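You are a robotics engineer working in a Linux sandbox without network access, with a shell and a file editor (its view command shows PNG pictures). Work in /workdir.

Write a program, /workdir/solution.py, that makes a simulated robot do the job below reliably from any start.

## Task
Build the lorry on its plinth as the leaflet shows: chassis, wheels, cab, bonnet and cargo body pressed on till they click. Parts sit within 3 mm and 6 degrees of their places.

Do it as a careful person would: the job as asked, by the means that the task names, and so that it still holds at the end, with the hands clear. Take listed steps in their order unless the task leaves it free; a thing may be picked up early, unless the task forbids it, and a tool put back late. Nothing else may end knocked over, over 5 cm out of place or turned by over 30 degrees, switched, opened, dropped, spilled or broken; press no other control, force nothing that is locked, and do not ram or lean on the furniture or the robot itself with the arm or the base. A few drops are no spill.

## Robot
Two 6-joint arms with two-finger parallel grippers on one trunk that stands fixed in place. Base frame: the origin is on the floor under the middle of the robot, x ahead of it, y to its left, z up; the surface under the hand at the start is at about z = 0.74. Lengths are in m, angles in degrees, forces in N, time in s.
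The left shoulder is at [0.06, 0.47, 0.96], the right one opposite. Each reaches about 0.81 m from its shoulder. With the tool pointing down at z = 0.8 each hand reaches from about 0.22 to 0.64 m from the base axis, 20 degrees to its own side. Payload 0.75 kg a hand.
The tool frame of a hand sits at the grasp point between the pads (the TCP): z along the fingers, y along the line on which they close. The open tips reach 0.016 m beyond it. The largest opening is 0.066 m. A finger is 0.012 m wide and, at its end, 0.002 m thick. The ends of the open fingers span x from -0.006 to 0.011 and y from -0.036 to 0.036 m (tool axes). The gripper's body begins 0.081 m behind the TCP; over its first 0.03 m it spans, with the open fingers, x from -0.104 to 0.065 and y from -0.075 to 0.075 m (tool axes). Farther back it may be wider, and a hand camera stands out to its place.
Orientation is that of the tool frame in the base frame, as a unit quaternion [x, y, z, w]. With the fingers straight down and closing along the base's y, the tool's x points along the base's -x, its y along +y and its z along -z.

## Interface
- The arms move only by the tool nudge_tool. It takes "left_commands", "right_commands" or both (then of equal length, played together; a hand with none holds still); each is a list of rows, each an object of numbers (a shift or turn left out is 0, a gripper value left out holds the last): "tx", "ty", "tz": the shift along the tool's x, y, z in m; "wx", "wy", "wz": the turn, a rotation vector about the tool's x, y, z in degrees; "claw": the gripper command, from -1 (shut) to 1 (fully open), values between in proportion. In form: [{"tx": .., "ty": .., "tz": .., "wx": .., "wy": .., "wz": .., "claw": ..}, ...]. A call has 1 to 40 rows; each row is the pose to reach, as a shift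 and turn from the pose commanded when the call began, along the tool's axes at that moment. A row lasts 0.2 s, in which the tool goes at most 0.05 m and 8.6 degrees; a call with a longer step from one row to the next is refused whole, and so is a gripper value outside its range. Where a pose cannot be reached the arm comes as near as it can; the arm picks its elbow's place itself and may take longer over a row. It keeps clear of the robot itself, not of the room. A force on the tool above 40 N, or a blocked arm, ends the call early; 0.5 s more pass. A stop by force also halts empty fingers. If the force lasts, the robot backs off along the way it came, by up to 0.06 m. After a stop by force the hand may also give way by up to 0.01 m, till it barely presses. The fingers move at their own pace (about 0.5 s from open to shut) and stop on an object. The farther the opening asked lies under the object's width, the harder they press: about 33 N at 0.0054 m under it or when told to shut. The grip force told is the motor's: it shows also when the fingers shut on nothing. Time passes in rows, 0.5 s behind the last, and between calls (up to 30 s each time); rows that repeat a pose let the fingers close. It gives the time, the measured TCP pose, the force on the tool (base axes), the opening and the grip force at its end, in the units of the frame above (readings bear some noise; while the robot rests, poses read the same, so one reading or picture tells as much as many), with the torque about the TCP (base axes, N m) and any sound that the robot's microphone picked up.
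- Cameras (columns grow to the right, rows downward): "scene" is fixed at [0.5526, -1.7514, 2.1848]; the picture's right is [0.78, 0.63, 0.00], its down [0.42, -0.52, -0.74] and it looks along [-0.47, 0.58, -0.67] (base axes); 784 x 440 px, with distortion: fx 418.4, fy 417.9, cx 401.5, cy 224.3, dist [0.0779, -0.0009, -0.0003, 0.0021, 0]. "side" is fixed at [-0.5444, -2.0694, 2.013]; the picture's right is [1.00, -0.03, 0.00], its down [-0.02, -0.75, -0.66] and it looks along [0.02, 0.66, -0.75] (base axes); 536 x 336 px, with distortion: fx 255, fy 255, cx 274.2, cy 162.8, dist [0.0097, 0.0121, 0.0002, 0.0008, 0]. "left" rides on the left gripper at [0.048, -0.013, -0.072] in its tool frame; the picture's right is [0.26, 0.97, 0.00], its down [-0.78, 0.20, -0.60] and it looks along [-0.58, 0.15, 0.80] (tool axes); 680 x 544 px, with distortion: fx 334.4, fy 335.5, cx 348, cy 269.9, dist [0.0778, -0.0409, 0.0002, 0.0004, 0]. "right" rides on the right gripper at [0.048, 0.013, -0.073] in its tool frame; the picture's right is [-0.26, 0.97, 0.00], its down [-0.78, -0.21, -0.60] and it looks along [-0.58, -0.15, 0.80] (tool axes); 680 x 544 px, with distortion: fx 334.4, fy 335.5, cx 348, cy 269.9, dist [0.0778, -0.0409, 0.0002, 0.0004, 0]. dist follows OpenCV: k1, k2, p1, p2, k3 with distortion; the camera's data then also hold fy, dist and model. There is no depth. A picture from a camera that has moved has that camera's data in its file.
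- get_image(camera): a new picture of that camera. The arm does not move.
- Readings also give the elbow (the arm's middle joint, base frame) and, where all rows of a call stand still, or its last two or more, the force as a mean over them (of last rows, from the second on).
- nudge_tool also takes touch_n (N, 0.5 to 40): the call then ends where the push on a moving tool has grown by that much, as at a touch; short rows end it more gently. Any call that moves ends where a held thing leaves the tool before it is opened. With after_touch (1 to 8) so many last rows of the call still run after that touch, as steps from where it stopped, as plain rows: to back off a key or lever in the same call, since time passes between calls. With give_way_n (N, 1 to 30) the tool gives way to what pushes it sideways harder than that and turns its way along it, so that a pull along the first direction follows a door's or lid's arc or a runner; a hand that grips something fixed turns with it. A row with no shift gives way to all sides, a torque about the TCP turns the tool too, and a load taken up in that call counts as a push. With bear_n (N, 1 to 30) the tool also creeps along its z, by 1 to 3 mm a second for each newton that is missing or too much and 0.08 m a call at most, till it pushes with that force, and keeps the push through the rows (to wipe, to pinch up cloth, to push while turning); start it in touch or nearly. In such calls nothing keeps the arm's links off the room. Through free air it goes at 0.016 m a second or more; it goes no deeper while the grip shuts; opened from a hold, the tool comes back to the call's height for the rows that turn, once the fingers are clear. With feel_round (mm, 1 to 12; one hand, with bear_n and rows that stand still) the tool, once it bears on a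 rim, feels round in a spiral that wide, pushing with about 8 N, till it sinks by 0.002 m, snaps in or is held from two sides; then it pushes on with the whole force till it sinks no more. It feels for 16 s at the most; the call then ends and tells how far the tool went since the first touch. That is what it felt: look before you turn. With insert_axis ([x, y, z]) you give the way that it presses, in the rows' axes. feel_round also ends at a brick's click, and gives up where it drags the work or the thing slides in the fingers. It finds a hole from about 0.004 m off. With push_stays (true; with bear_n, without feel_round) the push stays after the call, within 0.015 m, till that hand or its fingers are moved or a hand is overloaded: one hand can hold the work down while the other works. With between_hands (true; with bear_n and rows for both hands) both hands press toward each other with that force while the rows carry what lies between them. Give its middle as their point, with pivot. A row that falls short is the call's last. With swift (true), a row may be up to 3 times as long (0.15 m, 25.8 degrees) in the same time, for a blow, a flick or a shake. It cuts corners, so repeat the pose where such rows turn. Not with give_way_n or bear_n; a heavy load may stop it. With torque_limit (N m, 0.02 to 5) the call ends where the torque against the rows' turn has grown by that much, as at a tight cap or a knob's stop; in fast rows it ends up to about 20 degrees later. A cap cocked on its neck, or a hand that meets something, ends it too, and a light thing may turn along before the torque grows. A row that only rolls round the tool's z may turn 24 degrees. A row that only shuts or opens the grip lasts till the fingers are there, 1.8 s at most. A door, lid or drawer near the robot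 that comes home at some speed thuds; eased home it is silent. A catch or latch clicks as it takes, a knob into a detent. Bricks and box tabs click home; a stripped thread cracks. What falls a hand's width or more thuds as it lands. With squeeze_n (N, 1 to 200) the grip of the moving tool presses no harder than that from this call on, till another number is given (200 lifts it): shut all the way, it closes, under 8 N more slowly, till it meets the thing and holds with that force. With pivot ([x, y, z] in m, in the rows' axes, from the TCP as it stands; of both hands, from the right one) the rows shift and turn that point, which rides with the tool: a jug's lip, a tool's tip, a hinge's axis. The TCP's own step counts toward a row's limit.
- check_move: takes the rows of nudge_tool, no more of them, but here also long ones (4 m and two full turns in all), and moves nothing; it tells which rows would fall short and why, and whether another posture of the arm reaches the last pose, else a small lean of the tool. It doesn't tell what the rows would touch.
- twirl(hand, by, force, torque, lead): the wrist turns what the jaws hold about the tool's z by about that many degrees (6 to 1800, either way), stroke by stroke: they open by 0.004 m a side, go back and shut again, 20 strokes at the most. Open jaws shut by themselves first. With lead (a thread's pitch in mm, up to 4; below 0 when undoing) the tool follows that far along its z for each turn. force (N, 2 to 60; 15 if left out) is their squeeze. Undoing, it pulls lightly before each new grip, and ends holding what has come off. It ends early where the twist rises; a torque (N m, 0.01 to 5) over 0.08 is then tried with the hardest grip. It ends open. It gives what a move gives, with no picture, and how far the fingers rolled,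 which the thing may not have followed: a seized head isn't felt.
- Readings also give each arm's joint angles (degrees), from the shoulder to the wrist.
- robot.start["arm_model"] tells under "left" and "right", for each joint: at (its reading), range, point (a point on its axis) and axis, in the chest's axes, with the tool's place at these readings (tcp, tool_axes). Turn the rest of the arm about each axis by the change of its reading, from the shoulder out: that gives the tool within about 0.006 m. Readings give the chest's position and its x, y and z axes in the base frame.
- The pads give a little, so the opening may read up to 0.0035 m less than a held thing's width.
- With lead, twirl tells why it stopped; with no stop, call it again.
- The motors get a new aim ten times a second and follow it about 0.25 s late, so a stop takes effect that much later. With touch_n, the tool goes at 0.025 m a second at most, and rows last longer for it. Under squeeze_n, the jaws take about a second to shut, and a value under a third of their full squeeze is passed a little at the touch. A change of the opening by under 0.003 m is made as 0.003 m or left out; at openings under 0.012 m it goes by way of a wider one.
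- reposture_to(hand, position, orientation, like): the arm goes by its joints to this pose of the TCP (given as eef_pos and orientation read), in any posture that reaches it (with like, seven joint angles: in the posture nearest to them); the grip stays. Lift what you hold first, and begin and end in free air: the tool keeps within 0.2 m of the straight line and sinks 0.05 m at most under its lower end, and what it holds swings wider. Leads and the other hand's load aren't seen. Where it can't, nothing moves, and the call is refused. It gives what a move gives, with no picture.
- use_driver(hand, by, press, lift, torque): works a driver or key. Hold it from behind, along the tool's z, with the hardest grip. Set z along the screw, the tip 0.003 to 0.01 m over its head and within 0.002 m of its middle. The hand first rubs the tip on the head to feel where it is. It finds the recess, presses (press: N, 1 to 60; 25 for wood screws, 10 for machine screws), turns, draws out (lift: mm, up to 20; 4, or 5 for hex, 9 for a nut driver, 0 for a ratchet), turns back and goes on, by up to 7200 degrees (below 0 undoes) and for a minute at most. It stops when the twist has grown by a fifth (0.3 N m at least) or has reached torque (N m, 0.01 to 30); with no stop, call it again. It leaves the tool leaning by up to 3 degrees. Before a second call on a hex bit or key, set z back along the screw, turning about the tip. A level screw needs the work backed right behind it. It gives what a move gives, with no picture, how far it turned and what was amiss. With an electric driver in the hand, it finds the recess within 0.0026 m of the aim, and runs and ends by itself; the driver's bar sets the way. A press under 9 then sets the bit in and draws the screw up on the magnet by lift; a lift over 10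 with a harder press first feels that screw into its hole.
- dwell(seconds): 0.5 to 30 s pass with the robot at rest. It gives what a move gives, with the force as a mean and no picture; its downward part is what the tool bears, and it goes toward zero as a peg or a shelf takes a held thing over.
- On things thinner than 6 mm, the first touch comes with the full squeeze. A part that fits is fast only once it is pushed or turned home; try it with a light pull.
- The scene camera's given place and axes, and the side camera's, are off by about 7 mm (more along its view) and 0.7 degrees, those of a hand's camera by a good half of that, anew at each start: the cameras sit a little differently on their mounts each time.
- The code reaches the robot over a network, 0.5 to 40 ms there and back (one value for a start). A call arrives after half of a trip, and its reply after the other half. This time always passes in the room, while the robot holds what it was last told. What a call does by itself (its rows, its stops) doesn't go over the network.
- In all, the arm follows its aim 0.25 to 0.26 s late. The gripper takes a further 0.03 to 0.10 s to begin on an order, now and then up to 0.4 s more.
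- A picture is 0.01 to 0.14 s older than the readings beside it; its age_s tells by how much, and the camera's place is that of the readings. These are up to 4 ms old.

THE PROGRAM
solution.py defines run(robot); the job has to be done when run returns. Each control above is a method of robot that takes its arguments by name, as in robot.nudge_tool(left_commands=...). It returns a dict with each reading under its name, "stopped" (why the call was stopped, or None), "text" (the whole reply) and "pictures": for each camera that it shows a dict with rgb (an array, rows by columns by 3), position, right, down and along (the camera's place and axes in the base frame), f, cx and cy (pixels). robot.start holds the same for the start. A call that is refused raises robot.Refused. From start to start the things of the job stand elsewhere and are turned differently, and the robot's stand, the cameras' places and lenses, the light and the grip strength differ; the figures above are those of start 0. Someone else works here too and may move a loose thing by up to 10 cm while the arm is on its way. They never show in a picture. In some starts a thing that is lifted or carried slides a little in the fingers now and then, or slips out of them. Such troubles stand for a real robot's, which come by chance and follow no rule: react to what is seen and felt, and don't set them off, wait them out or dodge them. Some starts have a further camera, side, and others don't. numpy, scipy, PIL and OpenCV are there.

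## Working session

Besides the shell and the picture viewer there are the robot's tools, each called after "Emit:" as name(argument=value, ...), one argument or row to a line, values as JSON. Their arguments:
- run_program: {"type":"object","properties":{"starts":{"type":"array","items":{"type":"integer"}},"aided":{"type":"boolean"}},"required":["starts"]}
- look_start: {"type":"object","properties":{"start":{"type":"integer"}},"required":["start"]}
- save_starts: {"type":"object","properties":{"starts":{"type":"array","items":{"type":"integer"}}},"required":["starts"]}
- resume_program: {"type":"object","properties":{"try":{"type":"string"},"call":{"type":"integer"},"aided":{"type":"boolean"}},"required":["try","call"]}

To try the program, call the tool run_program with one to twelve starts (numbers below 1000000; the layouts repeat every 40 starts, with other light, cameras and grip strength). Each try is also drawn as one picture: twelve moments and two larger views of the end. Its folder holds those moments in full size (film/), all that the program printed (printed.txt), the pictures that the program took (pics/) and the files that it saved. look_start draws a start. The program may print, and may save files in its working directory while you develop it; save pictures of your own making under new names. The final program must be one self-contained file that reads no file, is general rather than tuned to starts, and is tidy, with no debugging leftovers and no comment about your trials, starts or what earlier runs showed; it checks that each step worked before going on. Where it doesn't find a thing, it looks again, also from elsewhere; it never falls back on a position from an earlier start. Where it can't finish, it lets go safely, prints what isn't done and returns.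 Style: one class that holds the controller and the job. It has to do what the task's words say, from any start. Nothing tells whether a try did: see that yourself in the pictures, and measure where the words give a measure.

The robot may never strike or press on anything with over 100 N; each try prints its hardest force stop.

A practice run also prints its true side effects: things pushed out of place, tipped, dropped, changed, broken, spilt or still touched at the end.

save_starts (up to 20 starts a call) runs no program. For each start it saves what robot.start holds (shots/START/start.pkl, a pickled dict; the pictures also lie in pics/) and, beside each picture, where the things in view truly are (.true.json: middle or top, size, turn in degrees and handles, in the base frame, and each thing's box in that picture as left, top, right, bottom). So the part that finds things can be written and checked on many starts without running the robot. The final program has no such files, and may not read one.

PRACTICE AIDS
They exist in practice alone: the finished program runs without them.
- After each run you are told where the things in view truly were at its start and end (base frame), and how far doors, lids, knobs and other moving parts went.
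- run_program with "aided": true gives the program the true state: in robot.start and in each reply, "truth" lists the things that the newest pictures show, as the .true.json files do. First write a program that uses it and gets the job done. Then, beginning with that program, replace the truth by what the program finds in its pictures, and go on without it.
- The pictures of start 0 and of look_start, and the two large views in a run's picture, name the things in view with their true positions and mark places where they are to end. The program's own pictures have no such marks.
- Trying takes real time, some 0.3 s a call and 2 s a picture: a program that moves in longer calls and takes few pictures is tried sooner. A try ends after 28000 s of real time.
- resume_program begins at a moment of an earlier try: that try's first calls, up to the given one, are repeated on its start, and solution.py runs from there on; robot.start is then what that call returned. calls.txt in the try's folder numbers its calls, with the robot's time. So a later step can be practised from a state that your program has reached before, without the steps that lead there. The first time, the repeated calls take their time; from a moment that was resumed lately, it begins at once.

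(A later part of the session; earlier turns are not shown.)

```bash
cd /workdir && cat src/b_parts.py && cat dev/t_job.py && cat dev/harness.py
```

```text
# ---------------------------------------------------------------- the kit (millimetres; x to the lorry's rear, z up)

# Log brightness and two log colour ratios of each paint, and how much light and shade spread them.
PALETTE = dict(
    mat=(4.5, -0.33, -0.02, 0.45, 0.07, 0.08), wood=(5.1, 0.10, -0.31, 0.35, 0.06, 0.08),
    slate=(4.8, -0.04, 0.03, 0.4, 0.06, 0.07), brass=(4.2, 0.21, -1.05, 0.6, 0.12, 0.35),
    steel=(5.1, -0.02, -0.05, 0.6, 0.08, 0.1), black=(4.25, -0.045, 0.0, 0.45, 0.07, 0.08),
    hole=(3.5, -0.08, -0.06, 0.45, 0.15, 0.25), tan=(4.95, 0.16, -0.51, 0.45, 0.07, 0.1),
    floor=(4.35, 0.21, -0.56, 0.45, 0.07, 0.12), glass=(4.8, -0.2, 0.13, 0.45, 0.07, 0.12),
    red=(4.6, 0.83, -0.5, 0.45, 0.2, 0.16), grey=(5.0, -0.07, 0.02, 0.4, 0.06, 0.07),
    iron=(4.55, -0.08, 0.01, 0.45, 0.07, 0.08), leather=(4.3, 0.37, -0.46, 0.45, 0.1, 0.12),
    olive=(4.35, -0.085, -0.42, 0.45, 0.06, 0.12), blue=(4.35, -0.41, 0.57, 0.62, 0.15, 0.18),
    cream=(5.35, 0.02, -0.14, 0.35, 0.06, 0.08), amber=(4.85, 0.42, -0.73, 0.45, 0.2, 0.28),
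    stand=(4.45, 0.16, -0.52, 0.5, 0.08, 0.13), tyre=(3.95, -0.02, -0.01, 0.45, 0.07, 0.08),
    grille=(4.0, -0.05, -0.18, 0.55, 0.14, 0.2), finger=(3.8, 0.0, -0.02, 0.5, 0.07, 0.09))
PAINTS = list(PALETTE)
TONES, SPREADS = np.array(list(PALETTE.values()), np.float32).reshape(-1, 2, 3).transpose(1, 0, 2)


def span(half, middle=0.0):
    return middle - half, middle + half


def peg(at, radius, low, high, paint):
    return [rod('z', at, radius, low, high - 1.5, paint), rod('z', at, radius, high - 1.5, high, paint, radius - 0.8)]


def hole(at, radius, level):
    return rod('z', at, radius, level - 0.02, level + 0.02, 'hole')


def bevelled(a, b, top, bottom=0.01):
    """The outline of a rectangle with its upper and lower corners cut."""
    return [(a[0] + bottom, b[0]), (a[1] - bottom, b[0]), (a[1], b[0] + bottom), (a[1], b[1] - top),
            (a[1] - top, b[1]), (a[0] + top, b[1]), (a[0], b[1] - top), (a[0], b[0] + bottom)]


def mat_solids(side):
    """A parts mat with its wheel cradles and, on the right, the slotted holders."""
    solids = [prism('z', bevelled(span(165), span(165), 4.7, 4.7), 0, 8, 'mat')]
    for offset in (-1, 1):
        solids += [box(span(21, x), span(1.9, 128.2 * side + 11.7 * offset), (8, 25.4), 'stand') for x in CRADLES]
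        solids += [box(span(2.8, x + 5.8 * offset), span(30, -18), (8, 16.7), 'stand') for x in HOLDERS if side < 0]
    return solids


def furniture_solids():
    """From the left mat's middle: the table, the leaflet and the shirt at its back, and the wall at its side."""
    leaflet = prism('y', [(215, 0), (400, 0), (400, 275), (350, 275)], -1100, 325, 'cream')
    return ([box((-205, 450), (-1100, 325), (-30, 0), 'wood')], [leaflet, box((192, 400), (-50, 200), (0, 85), 'cream')],
            [box((-700, 450), (325, 600), (0, 900), 'cream')])


def kit_solids():
    kit = {}
    kit['plinth'] = [box(span(155), span(72), (0, 11.7), 'slate')]
    for x, radius in ((-34.8, 4.7), (40.4, 3.3)):
        kit['plinth'] += [rod('z', (x, 0), 10.7, 11.7, 16.3, 'brass', 8), rod('z', (x, 0), 7.9, 16.3, 48, 'brass')]
        kit['plinth'] += peg((x, 0), radius, 48, 57, 'steel')
    kit['chassis'] = [box((-138.4, 144), span(19.9), (14.2, 24), 'black'),
                      box((-144, -138.4), span(43.7), (14.8, 22.8), 'black'), hole((-33, 0), 5.2, 24), hole((42, 0), 3.7, 24)]
    for x in (-98.1, 87.4):
        kit['chassis'] += [prism('y', bevelled(span(7, x), span(7, 7.6), 3.5, 3.5), -30.3, 30.3, 'black'),
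                           rod('y', (x, 7.6), 3.3, -44.2, 44.2, 'steel')]
    for x, y, radius in ((-130.3, 12, 2.8), (-130.3, -12, 2.8), (-106.2, 0, 3.3), (-82.1, 0, 2.3), (-47.9, 0, 3.3),
                         (-11.9, 0, 2.3), (13.1, 12, 2.8), (13.1, -12, 2.8), (62.1, 0, 3.3), (122.2, 0, 2.3)):
        kit['chassis'].append(rod('z', (x, y), radius, 24, 32, 'black', radius - 0.4))
    kit['wheel'] = [rod('z', (0, 0), 25.9, -6.6, 6.6, 'tyre'), rod('z', (0, 0), 15.2, 9, 9.15, 'tan'), hole((0, 0), 4, -9.1)]
    kit['wheel'] += mirrored([rod('z', (0, 0), 25.9, 6.6, 9.1, 'tyre', 23)], 'z')
    kit['radiator'] = [prism('x', bevelled(span(22), (0, 44.2), 6.1), -6.1, 6.1, 'tan'), rod('z', (0, 0), 2.9, 44, 46.8, 'steel'),
                       box(span(6.12), span(18), (6.6, 37.3), 'grille')]
    kit['engine'] = [box(span(21.9), span(12.9), (0, 24.1), 'iron'), box((-20.1, 7.8), span(9), (24.1, 30.3), 'red'),
                     rod('z', (15.3, 0), 6, 24.1, 35, 'black')]
    kit['cab'] = [box(span(29.9), span(45.9), (0, 8.8), 'tan'), box((-20.9, 26.6), span(43.1), (1, 8.9), 'floor'),
                  box((-30, -20.9), span(46), (0.1, 43.9), 'tan'), box((26.6, 30), span(46), (0.1, 72), 'tan'),
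                  box((-27.7, -23.3), span(42.3), (43, 43.92), 'floor'), box((26.58, 30.02), span(22), (50.1, 64.1), 'black'),
                  hole((-18.8, 0), 3.4, 8.9), hole((17, 0), 2.5, 8.9), rod('z', (-11.8, -20.9), 2.4, 8.9, 18, 'black')]
    kit['cab'] += mirrored([box(span(29), (43.1, 46.05), (0.1, 35.9), 'tan'), box((18.3, 29.9), (38.1, 45.9), (0.1, 71.9), 'tan'),
                            rod('z', (23.6, 40.1), 2.4, 71.9, 79, 'tan'), rod('z', (11.8, 14.8), 2, 8.9, 17.5, 'floor'),
                            rod('z', (11.8, 26.8), 2, 8.9, 17.5, 'floor')])
    kit['bonnet'] = [prism('x', bevelled(span(23.4), (43.7, 50), 6.2), -28.3, 35.3, 'tan')]
    kit['bonnet'] += mirrored([box((-28.3, 35.3), (20.4, 23.4), (0, 43.7), 'tan'), box((-28.2, 35.2), (17, 20.4), (6, 43.7), 'tan'),
                               rod('x', (40, 27.7), 5.2, -21.9, -15, 'black', 3), rod('x', (40, 27.7), 5, -22.2, -21.9, 'steel')])
    for (x0, z0), (x1, z1) in (((-35, 12.2), (-23, 22.2)), ((-23, 22.2), (19.1, 22.2)), ((19.1, 22.2), (35.2, 7.1))):
        kit['bonnet'] += mirrored([prism('y', [(x0, z0), (x1, z1), (x1, z1 - 2.5), (x0, z0 - 2.5)], 23.4, 52.1, 'black')])
    kit['steering'] = [rod('z', (0, 0), 7.45, 0, 3, 'black'), rod('z', (0, 0), 7.45, 3, 5, 'black', 4.9),
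                       rod('z', (0, 0), 4.9, 5, 33.5, 'black'), rod('z', (0, 0), 4, 33.5, 36.1, 'black')]
    rim = rod('y', (9.65, 37), 1.9, 0, 0, 'black')[0]
    kit['steering'] += [(rim @ turn(Z, angle), rim @ turn(Z, angle + 22.5), 'black') for angle in np.arange(0, 360, 22.5)]
    kit['seat'] = [box(span(12), span(12.7), (0, 9.7), 'black'), prism('y', bevelled(span(12), (9.7, 15.5), 2), -13, 13, 'leather'),
                   prism('y', bevelled((5.1, 12), (13, 44), 1.9), -12.2, 12.2, 'leather')]
    kit['windscreen'] = [box(span(2), span(42), (0, 38), 'tan')] + mirrored([box(span(2.02), (1.7, 37.9), (15, 35.1), 'glass')])
    kit['roof'] = [prism('x', [(-46, 0), (46, 0), (46, 8.2), (42.3, 11.6), (15.1, 13.6), (-15.1, 13.6), (-42.3, 11.6), (-46, 8.2)],
                         -29, 29, 'cream')] + [box((-28.2, -22.2), span(2.9, y), (12.6, 16), 'amber') for y in (-13, 0, 13)]
    kit['tank'] = [box(span(8.6), span(18.9), (0, 10), 'black'), prism('y', bevelled(span(9.9), (9.4, 31), 3.7, 3.7), -28, 28, 'grey')]
    kit['tank'] += mirrored([prism('y', bevelled(span(10.1), (9.2, 31.2), 3.8, 3.8), 15.5, 18.6, 'black')])
    kit['cargo'] = [box(span(60), span(49.9), (12.3, 15.9), 'olive'), box((-60.01, -56.1), span(50.01), (12.3, 48), 'olive'),
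                    box(span(48), span(20), (0, 12.3), 'olive')] + peg((20, 0), 3.4, 15.9, 29.2, 'steel')
    kit['cargo'] += mirrored([box(span(59.9), (46.4, 50), (12.3, 40.1), 'olive'), box((49, 51.9), (42.2, 46.4), (15.9, 40), 'olive'),
                              box((56.7, 59.8), (42.2, 46.4), (15.9, 40), 'olive')] + peg((-35, 22), 3.6, 15.9, 26.1, 'olive'))
    kit['drum'] = [rod('z', (0, 0), 13.9, 0.05, 42.15, 'blue')] + [rod('z', (0, 0), 14.5, z, z + 0.8, 'blue') for z in (0, 41.4)]
    kit['tailgate'] = [box(span(2), span(46), (0, 26), 'olive')] + mirrored([box(span(2.02), (27.9, 38.2), (17.4, 23.4), 'red')])
    return kit


CRADLES, HOLDERS = (-118.1, -28), (98.3, 140.3)
ROUND = ('wheel', 'steering', 'drum')
REVERSIBLE = ('radiator', 'windscreen', 'tank', 'tailgate')
# The steps that end with a click, each with the places, on its part or on what that carries, to press it home.
CLICKS = {0: ((3, 0, 24), (30, 0, 24), (13.1, 0, 55), (29.1, 0, 72)), 8: ((3, 0, 50),),
          7: ((0, 0, 8.9), (9, 0, 8.9), (-9, 12, 8.9), (0.5, 0, 85.6)),
          15: ((0, 0, 15.9), (-18, 0, 15.9), (3, 0, 34.2)), **dict.fromkeys((1, 2, 3, 4), ((0, 0, 9.1),))}
# The steps whose parts first go down a narrow passage: its lower end, the pegs' depth and the shift to its middle.
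PASSAGES = {8: (10, 6, 0, 0), 9: (15, 9, 5, 0), 10: (13, 9, 1.1, 5), 11: (13, 9, -1.5, -4), 14: (14, 8, 5, 0)}

# The leaflet's steps: part, its place on the plinth, its turn about x there, and the depth to which it engages.
STEPS = [('chassis', (-1.7, 0, 33.8), 0, 9),
         ('wheel', (-99.8, 41.1, 41.4), -90, 12.2), ('wheel', (85.7, 41.1, 41.4), -90, 12.2),
         ('wheel', (-99.8, -41.1, 41.4), 90, 12.2), ('wheel', (85.7, -41.1, 41.4), 90, 12.2),
         ('radiator', (-132, 0, 57.8), 0, 8), ('engine', (-95.9, 0, 57.8), 0, 8), ('cab', (-30.7, 0, 57.8), 0, 8),
         ('bonnet', (-96.8, 0, 51.8), 0, 50), ('steering', (-42.5, -20.9, 66.7), 0, 36),
         ('seat', (-18.9, -20.8, 66.7), 0, 63), ('seat', (-18.9, 20.8, 66.7), 0, 63), ('windscreen', (-56.2, 0, 91.8), 0, 10),
         ('roof', (-30.2, 0, 129.8), 0, 7), ('tank', (11.4, 0, 57.8), 0, 14), ('cargo', (85.4, 0, 57.8), 0, 8),
         ('drum', (50.4, 22, 73.7), 0, 10), ('drum', (50.4, -22, 73.7), 0, 10), ('wheel', (105.4, 0, 82.8), 0, 13),
         ('tailgate', (139.7, 0, 73.7), 0, 24)]
CARRIERS = [-1] + [0] * 8 + [7] * 5 + [0] * 2 + [15] * 4
ON_RIGHT_MAT = (3, 4, 12, 13, 15, 16, 17, 18, 19)
FINDING_ORDER = (1, 2, 3, 4, 12, 19, 0, 7, 8, 15, 13, 18, 16, 17, 14, 6, 5, 10, 11, 9)
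# The steps whose parts come in a cradle or holder: the place on the mat and the turn about x.
STANDS = {1: ((-118.1, 128.2, 34), -90), 2: ((-28, 128.2, 34), -90), 3: ((-118.1, -128.2, 34), 90),
          4: ((-28, -128.2, 34), 90), 12: ((140.3, -18, 8), 0), 19: ((98.3, -18, 8), 0)}

# Where each part can be pinched: the point between the fingertips, the closing axis, the width and a cost.
PINCHES = dict(
    chassis=[((x, 0, 18), Y, 39.8, abs(x + 4) / 20) for x in (-24, -4, 16)],
    wheel=[((0, 0, 0), Y, 51.8, 0), ((0, 0, 2), Y, 51.8, 0.5), ((0, 17, 0), Z, 18.2, 3)],
    radiator=[((0, 0, 30), X, 12.2, 0), ((0, 0, 28), Y, 44, 0.3), ((0, 0, 12), X, 12.2, 1), ((0, 0, 12), Y, 44, 1.3)],
    engine=[((0, 0, 15), Y, 25.8, 0), ((0, 0, 15), X, 43.8, 0.3)],
    cab=[((0, 0, 35), X, 60, 0), ((-25.5, 0, 34), X, 9.1, 0.6), ((28.3, 0, 62), X, 3.4, 1.5)]
    + [((0, y, 34), X, 60, 2) for y in (-32, 32)] + [((x, y, 29), Y, 3, 1.5) for x in (-2, 8) for y in (-44.5, 44.5)]
    + [((x, y, 18), Z, 35.9, 2.5) for x in (-11, -3) for y in (-45, 45)],
    bonnet=[((4, 0, 35), Y, 46.8, 0)] + [((x, 0, 46.8), Z, 6.3, 3) for x in (-21, 28)],
    steering=[((0, 0, 35.5), Y, 23.2, 0), ((0, 0, 20), Y, 9.8, 1), ((0, 0, 12), Y, 9.8, 1.5)],
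    seat=[((7.5, 0, 38), Y, 24.4, 0), ((4.5, 0, 39), Y, 24.4, 0.4), ((0, 0, 9), Y, 26, 0.5),
          ((8.5, 0, 33), X, 6.9, 0.5), ((0, 0, 7), X, 24, 0.5)],
    windscreen=[((0, y, 29), X, 4, abs(y) / 40) for y in (-24, 0, 24)]
    + [((x, y, 19), Z, 38, 1) for x in (-2.3, 2.3) for y in (-16, 16)],
    roof=[((0, y, 6.5), X, 58, abs(y) / 30) for y in (-20, 0, 20)],
    tank=[((x, 0, 21), Y, 56, abs(x) / 10) for x in (-7, -3, 0, 3, 7)] + [((0, 0, 21), X, 19.8, 0)],
    cargo=[((-58, y, 37), X, 3.9, 0.2 + abs(y) / 40) for y in (-20, 0, 20)] + [((0, 0, 5), Y, 40, 2)]
    + [((x, y, 29), Y, 3.6, abs(x) / 40) for x in (-25, 0, 25) for y in (-48.2, 48.2)],
    drum=[((0, 0, 30), Y, 28, 0), ((0, 0, 21), Y, 28, 0.3), ((0, 0, 11), Y, 28, 1), ((0, 6, 21.3), Z, 42.6, 2)],
    tailgate=[((0, y, 19), X, 4, abs(y) / 40) for y in (-20, 0, 20)]
    + [((x, y, 13), Z, 26, 1) for x in (-2.3, 2.3) for y in (-18, 18)])
def run(robot):
    b = Dev(robot)
    try:
        b.build()
    except Exception:
        b.write(traceback.format_exc()); print(traceback.format_exc()[-300:])
    b.finish()
import pickle, time, traceback
np.set_printoptions(precision=1, suppress=True, linewidth=200)
LIMIT = 12
SUBSETS = {}
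KNOWN = {0: [0.338, 0.436, 0.99, 0.289, -0.012, 1.015], 1: [0.318, 0.361, 1.042, 0.399, -0.593, 0.937], 2: [0.353, 0.457, 0.99, 0.287, 0.037, 0.95], 3: [0.296, 0.422, 1.044, 0.287, 0.032, 0.95], 4: [0.394, 0.38, 1.005, 0.287, -0.046, 1.061], 5: [0.332, 0.351, 1.034, 0.286, 0.044, 0.95], 6: [0.334, 0.299, 1.028, 0.354, -0.01, 0.984], 7: [0.36, 0.453, 1.079, 0.409, -0.558, 0.938], 8: [0.32, 0.417, 1.03, 0.403, -0.581, 0.94], 9: [0.319, 0.448, 1.01, 0.286, 0.045, 0.95], 10: [0.321, 0.36, 1.007, 0.289, 0.017, 0.951], 11: [0.359, 0.295, 1.022, 0.353, 0.004, 0.98], 12: [0.413, 0.41, 0.996, 0.406, -0.571, 0.941], 13: [0.381, 0.439, 1.038, 0.402, -0.585, 0.938], 14: [0.348, 0.454, 1.045, 0.401, -0.587, 0.937], 15: [0.458, 0.386, 0.984, 0.353, -0.032, 1.03], 16: [0.423, 0.389, 0.981, 0.396, -0.604, 0.987], 17: [0.381, 0.377, 1.025, 0.29, 0.007, 1.007], 18: [0.35, 0.328, 0.981, 0.29, -0.006, 1.003], 19: [0.35, 0.416, 1.077, 0.29, 0.005, 1.04], 20: [0.378, 0.359, 0.998, 0.29, -0.006, 1.056], 21: [0.348, 0.363, 1.007, 0.29, -0.016, 1.019], 22: [0.355, 0.449, 0.997, 0.287, 0.032, 0.95], 23: [0.371, 0.443, 0.976, 0.399, -0.594, 0.938], 24: [0.345, 0.346, 0.999, 0.396, -0.605, 0.975], 25: [0.371, 0.443, 0.989, 0.29, 0.001, 0.999], 26: [0.393, 0.433, 1.038, 0.399, -0.592, 0.938], 27: [0.442, 0.385, 1.049, 0.29, 0.008, 1.037], 28: [0.396, 0.432, 1.023, 0.287, 0.035, 0.95], 29: [0.307, 0.331, 1.072, 0.289, 0.006, 0.951], 30: [0.358, 0.421, 1.019, 0.4, -0.592, 0.94], 31: [0.348, 0.471, 1.045, 0.289, 0.018, 0.95], 32: [0.368, 0.32, 1.018, 0.35, -0.056, 1.02], 33: [0.364, 0.316, 0.976, 0.399, -0.595, 0.981], 34: [0.334, 0.332, 1.02, 0.288, -0.028, 1.022], 35: [0.296, 0.345, 1.077, 0.394, -0.606, 0.942], 36: [0.444, 0.358, 1.024, 0.391, -0.616, 0.959], 37: [0.26, 0.4, 0.982, 0.41, -0.561, 0.962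], 38: [0.401, 0.403, 1.036, 0.353, -0.028, 0.99], 39: [0.342, 0.346, 0.988, 0.29, 0.006, 1.049]}
class Logged:
    def __init__(s, robot, log): s.robot, s.log, s.start, s.Refused, s.n, s.t, s.calls, s.pictures, s.truth, s.last = robot, log, robot.start, robot.Refused, 0, 0, [], {}, {}, []
    def __getattr__(s, name):
        def call(**k):
            r = getattr(s.robot, name)(**k); s.n += 1
            if r.get('truth'): s.last = r['truth'] if isinstance(r['truth'], list) else next((v for v in r['truth'].values() if isinstance(v, list)), [])
            if name == 'get_image':
                s.pictures[k['camera']] = r['pictures'][k['camera']]
                if 'heard' in r['text']: s.log('  #%d image %s' % (s.n, r['text']))
                return r
            s.t = r.get('time', s.t)
            hands = [h for h in ('left', 'right') if h + '_commands' in k or k.get('hand') == h]
            s.calls.append((s.n, name, k, {a: b for a, b in r.items() if a not in ('pictures', 'truth')}))
            if name == 'dwell' and 'heard' not in r['text']: return r
            if name == 'nudge_tool' and max(len(k.get(h + '_commands', [])) for h in hands) == 1 and 'heard' not in r['text'] and not r['stopped']: return r
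            extra = [l for l in r['text'].splitlines() if not l.startswith(('time', 'left', 'right', 'chest'))]
            s.log('  #%d %s %s %s' % (s.n, name[:6], ' '.join('%s n%d %s F%s w%.1f g%.0f' % (h[0], len(k.get(h + '_commands', [])),
                  np.array([k[h + '_commands'][-1][a] * 1e3 for a in ('tx', 'ty', 'tz')]) if h + '_commands' in k else '', np.array(r[h + '_force']), r[h + '_gripper_width'] * 1e3, r[h + '_grip_force']) for h in hands),
                  {a: b for a, b in k.items() if a not in ('left_commands', 'right_commands', 'position', 'orientation', 'like', 'hand')} or '') + ' | '.join(extra))
            return r
        return call
class Dev(LorryBuilder):
    def __init__(s, robot):
        s.file = open('log.txt', 'w'); s.k = 0; s.tag = 'survey'; s.store = open('views.pkl', 'wb'); s.servo = open('servo.pkl', 'wb')
        super().__init__(Logged(robot, s.write))
    def skips(s, index):
        p = np.r_[s.robot.start['left_eef_pos'], s.robot.start['right_eef_pos']]; k = min(KNOWN, key=lambda k: np.abs(p - KNOWN[k]).max())
        return index not in SUBSETS.get(k, range(20))
    def write(s, text): s.file.write(text + '\n'); s.file.flush()
    def note(s, text, v=None):
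        s.write('%5.0f %s: %s %s' % (s.robot.t, s.tag, text, '' if v is None else '%s %s' % (v[:3] * 1e3, np.degrees(v[3:]))))
        if text.startswith(('before', 'crept', 'result')) and s.robot.last:
            out = []
            for b in (s.parts[int(s.tag.split()[0])], s.plinth):
                c = [x for x in s.robot.last if 'centre' in x and b.kind[:4].replace('tank', 'fuel') in x['name'].replace('cab roof', 'roof').replace('cab', 'cab ')]
                if c:
                    x = min(c, key=lambda x: np.linalg.norm(x['centre'] - s.middle(b))); out.append(((s.middle(b) - x['centre']) * 1e3, x.get('tilt')))
            if len(out) == 2: s.write('        truth: est-true rel. plinth %s tilt %s (plinth %s)' % (out[0][0] - out[1][0], out[0][1], out[1][0]))
    def setback(s, e):
        s.setbacks = getattr(s, 'setbacks', 0) + 1
        s.note('SETBACK %r' % e); s.write(''.join(traceback.format_tb(e.__traceback__)[-4:]) if type(e) is not RuntimeError else '    at ' + '>'.join(f.name for f in traceback.extract_tb(e.__traceback__)))
        if s.setbacks >= LIMIT: raise SystemError('too many setbacks')
    def judge(s, body, fits, margin):
        super().judge(body, fits, margin)
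        s.note('judge %s found %s sure %s at %s up %s | ' % (body.kind, body.found, body.sure, s.middle(body) * 1e3, np.round(body.T[2, :3] * 10)) + ' '.join('%.0f(c%.0f s%.2f n%d)' % (f.rating, f.colours, f.score, f.seen) for f in fits))
    def shove(s, slab, goal):
        s.note('shove ' + slab.kind, gap(slab.T, goal)); super().shove(slab, goal); s.note('shoved', gap(goal, slab.T))
    def snapshot(s):
        return dict(bodies=[(b.kind, b.T.copy(), b.found, None if b.parent is None else getattr(b.parent, 'name', None) or [x is b.parent for x in s.bodies].index(True)) for b in s.bodies],
                    cal=[a.calibration.copy() for a in s.arms], reply={k: v for k, v in s.reply.items() if k != 'pictures'}, cov=np.float32(s.covariance.diagonal()))
    def trace(s, left, aside, load, keenness, stuck): s.traced.append((left * 1e3, np.linalg.norm(aside) * 1e3, load, keenness, stuck, *aside * 1e3))
    def creep(s, *a):
        s.traced = []
        try: super().creep(*a)
        finally:
            t = np.array(s.traced); pickle.dump((s.tag, s.robot.n, t), s.servo); s.servo.flush(); e = max(1, len(t) // 14)
            s.write('  creep e%.0f n%d (left/aside/press) ' % (a[-1] * 1e3, len(t)) + ' '.join('%.1f/%.1f/%.0f' % tuple(r[:3]) for r in t[::-1][::e][::-1]))
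    def search(s, body, views):
        score, T = body.score, body.T; super().search(body, views); s.note('search %s from %.2f' % (body.kind, score), gap(T, body.T))
    def look(s, arms):
        views = super().look(arms)
        for view in views:
            s.k += 1; view.k = s.k; pic = dict(s.robot.pictures[view.arm.name]); pic['rgb'] = s.robot.n
            pickle.dump((view.arm.name, pic, s.snapshot(), s.tag), s.store); s.store.flush()
        return views
    def observe(s, arms, *a, **k):
        tools, held, plinth = [s.tool(arm) for arm in arms], arms[0].held, s.plinth.T; T = held and held.T
        views = super().observe(arms, *a, **k)
        for view in views:
            items, owners = s.scene(view); im = np.ascontiguousarray((255 * np.clip(view.rgb / 255, 0, 1) ** 0.75).astype(np.uint8)[..., ::-1])
            e = outline(view, items, [i for i, o in enumerate(owners) if o is not None], 4.0)
            for (u, v), i in zip(e.uv, e.item): im[int(v + .5), int(u + .5)] = (0, 255, 255) if owners[i] is held else (255, 0, 255)
            cv2.putText(im, '%d %s' % (view.k, s.tag), (5, 535), 0, 0.7, (0, 255, 0), 2); cv2.imwrite('ov%03d.jpg' % view.k, im, [1, 85])
        mm = np.array([1e3] * 3 + [57.3] * 3)
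        s.write('  look %s tool %s plinth %s ' % ([v.k for v in views], gap(tools[0], s.tool(arms[0]))[:3] * 1e3, (gap(plinth, s.plinth.T) * mm)[[0, 1, 5]])
                + ('hand %s ' % (gap(T @ inverse(T), held.T @ inverse(T)) * mm) if held else '') + ' '.join('%s:%.2f/%d' % (b.kind[:4], b.score, b.seen) for b in s.bodies if b.found and b.seen > 40 and (not b.fitted or b.score < 0.45)))
        return views
    def finish(s):
        pickle.dump(s.robot.calls, open('calls.pkl', 'wb'))
```

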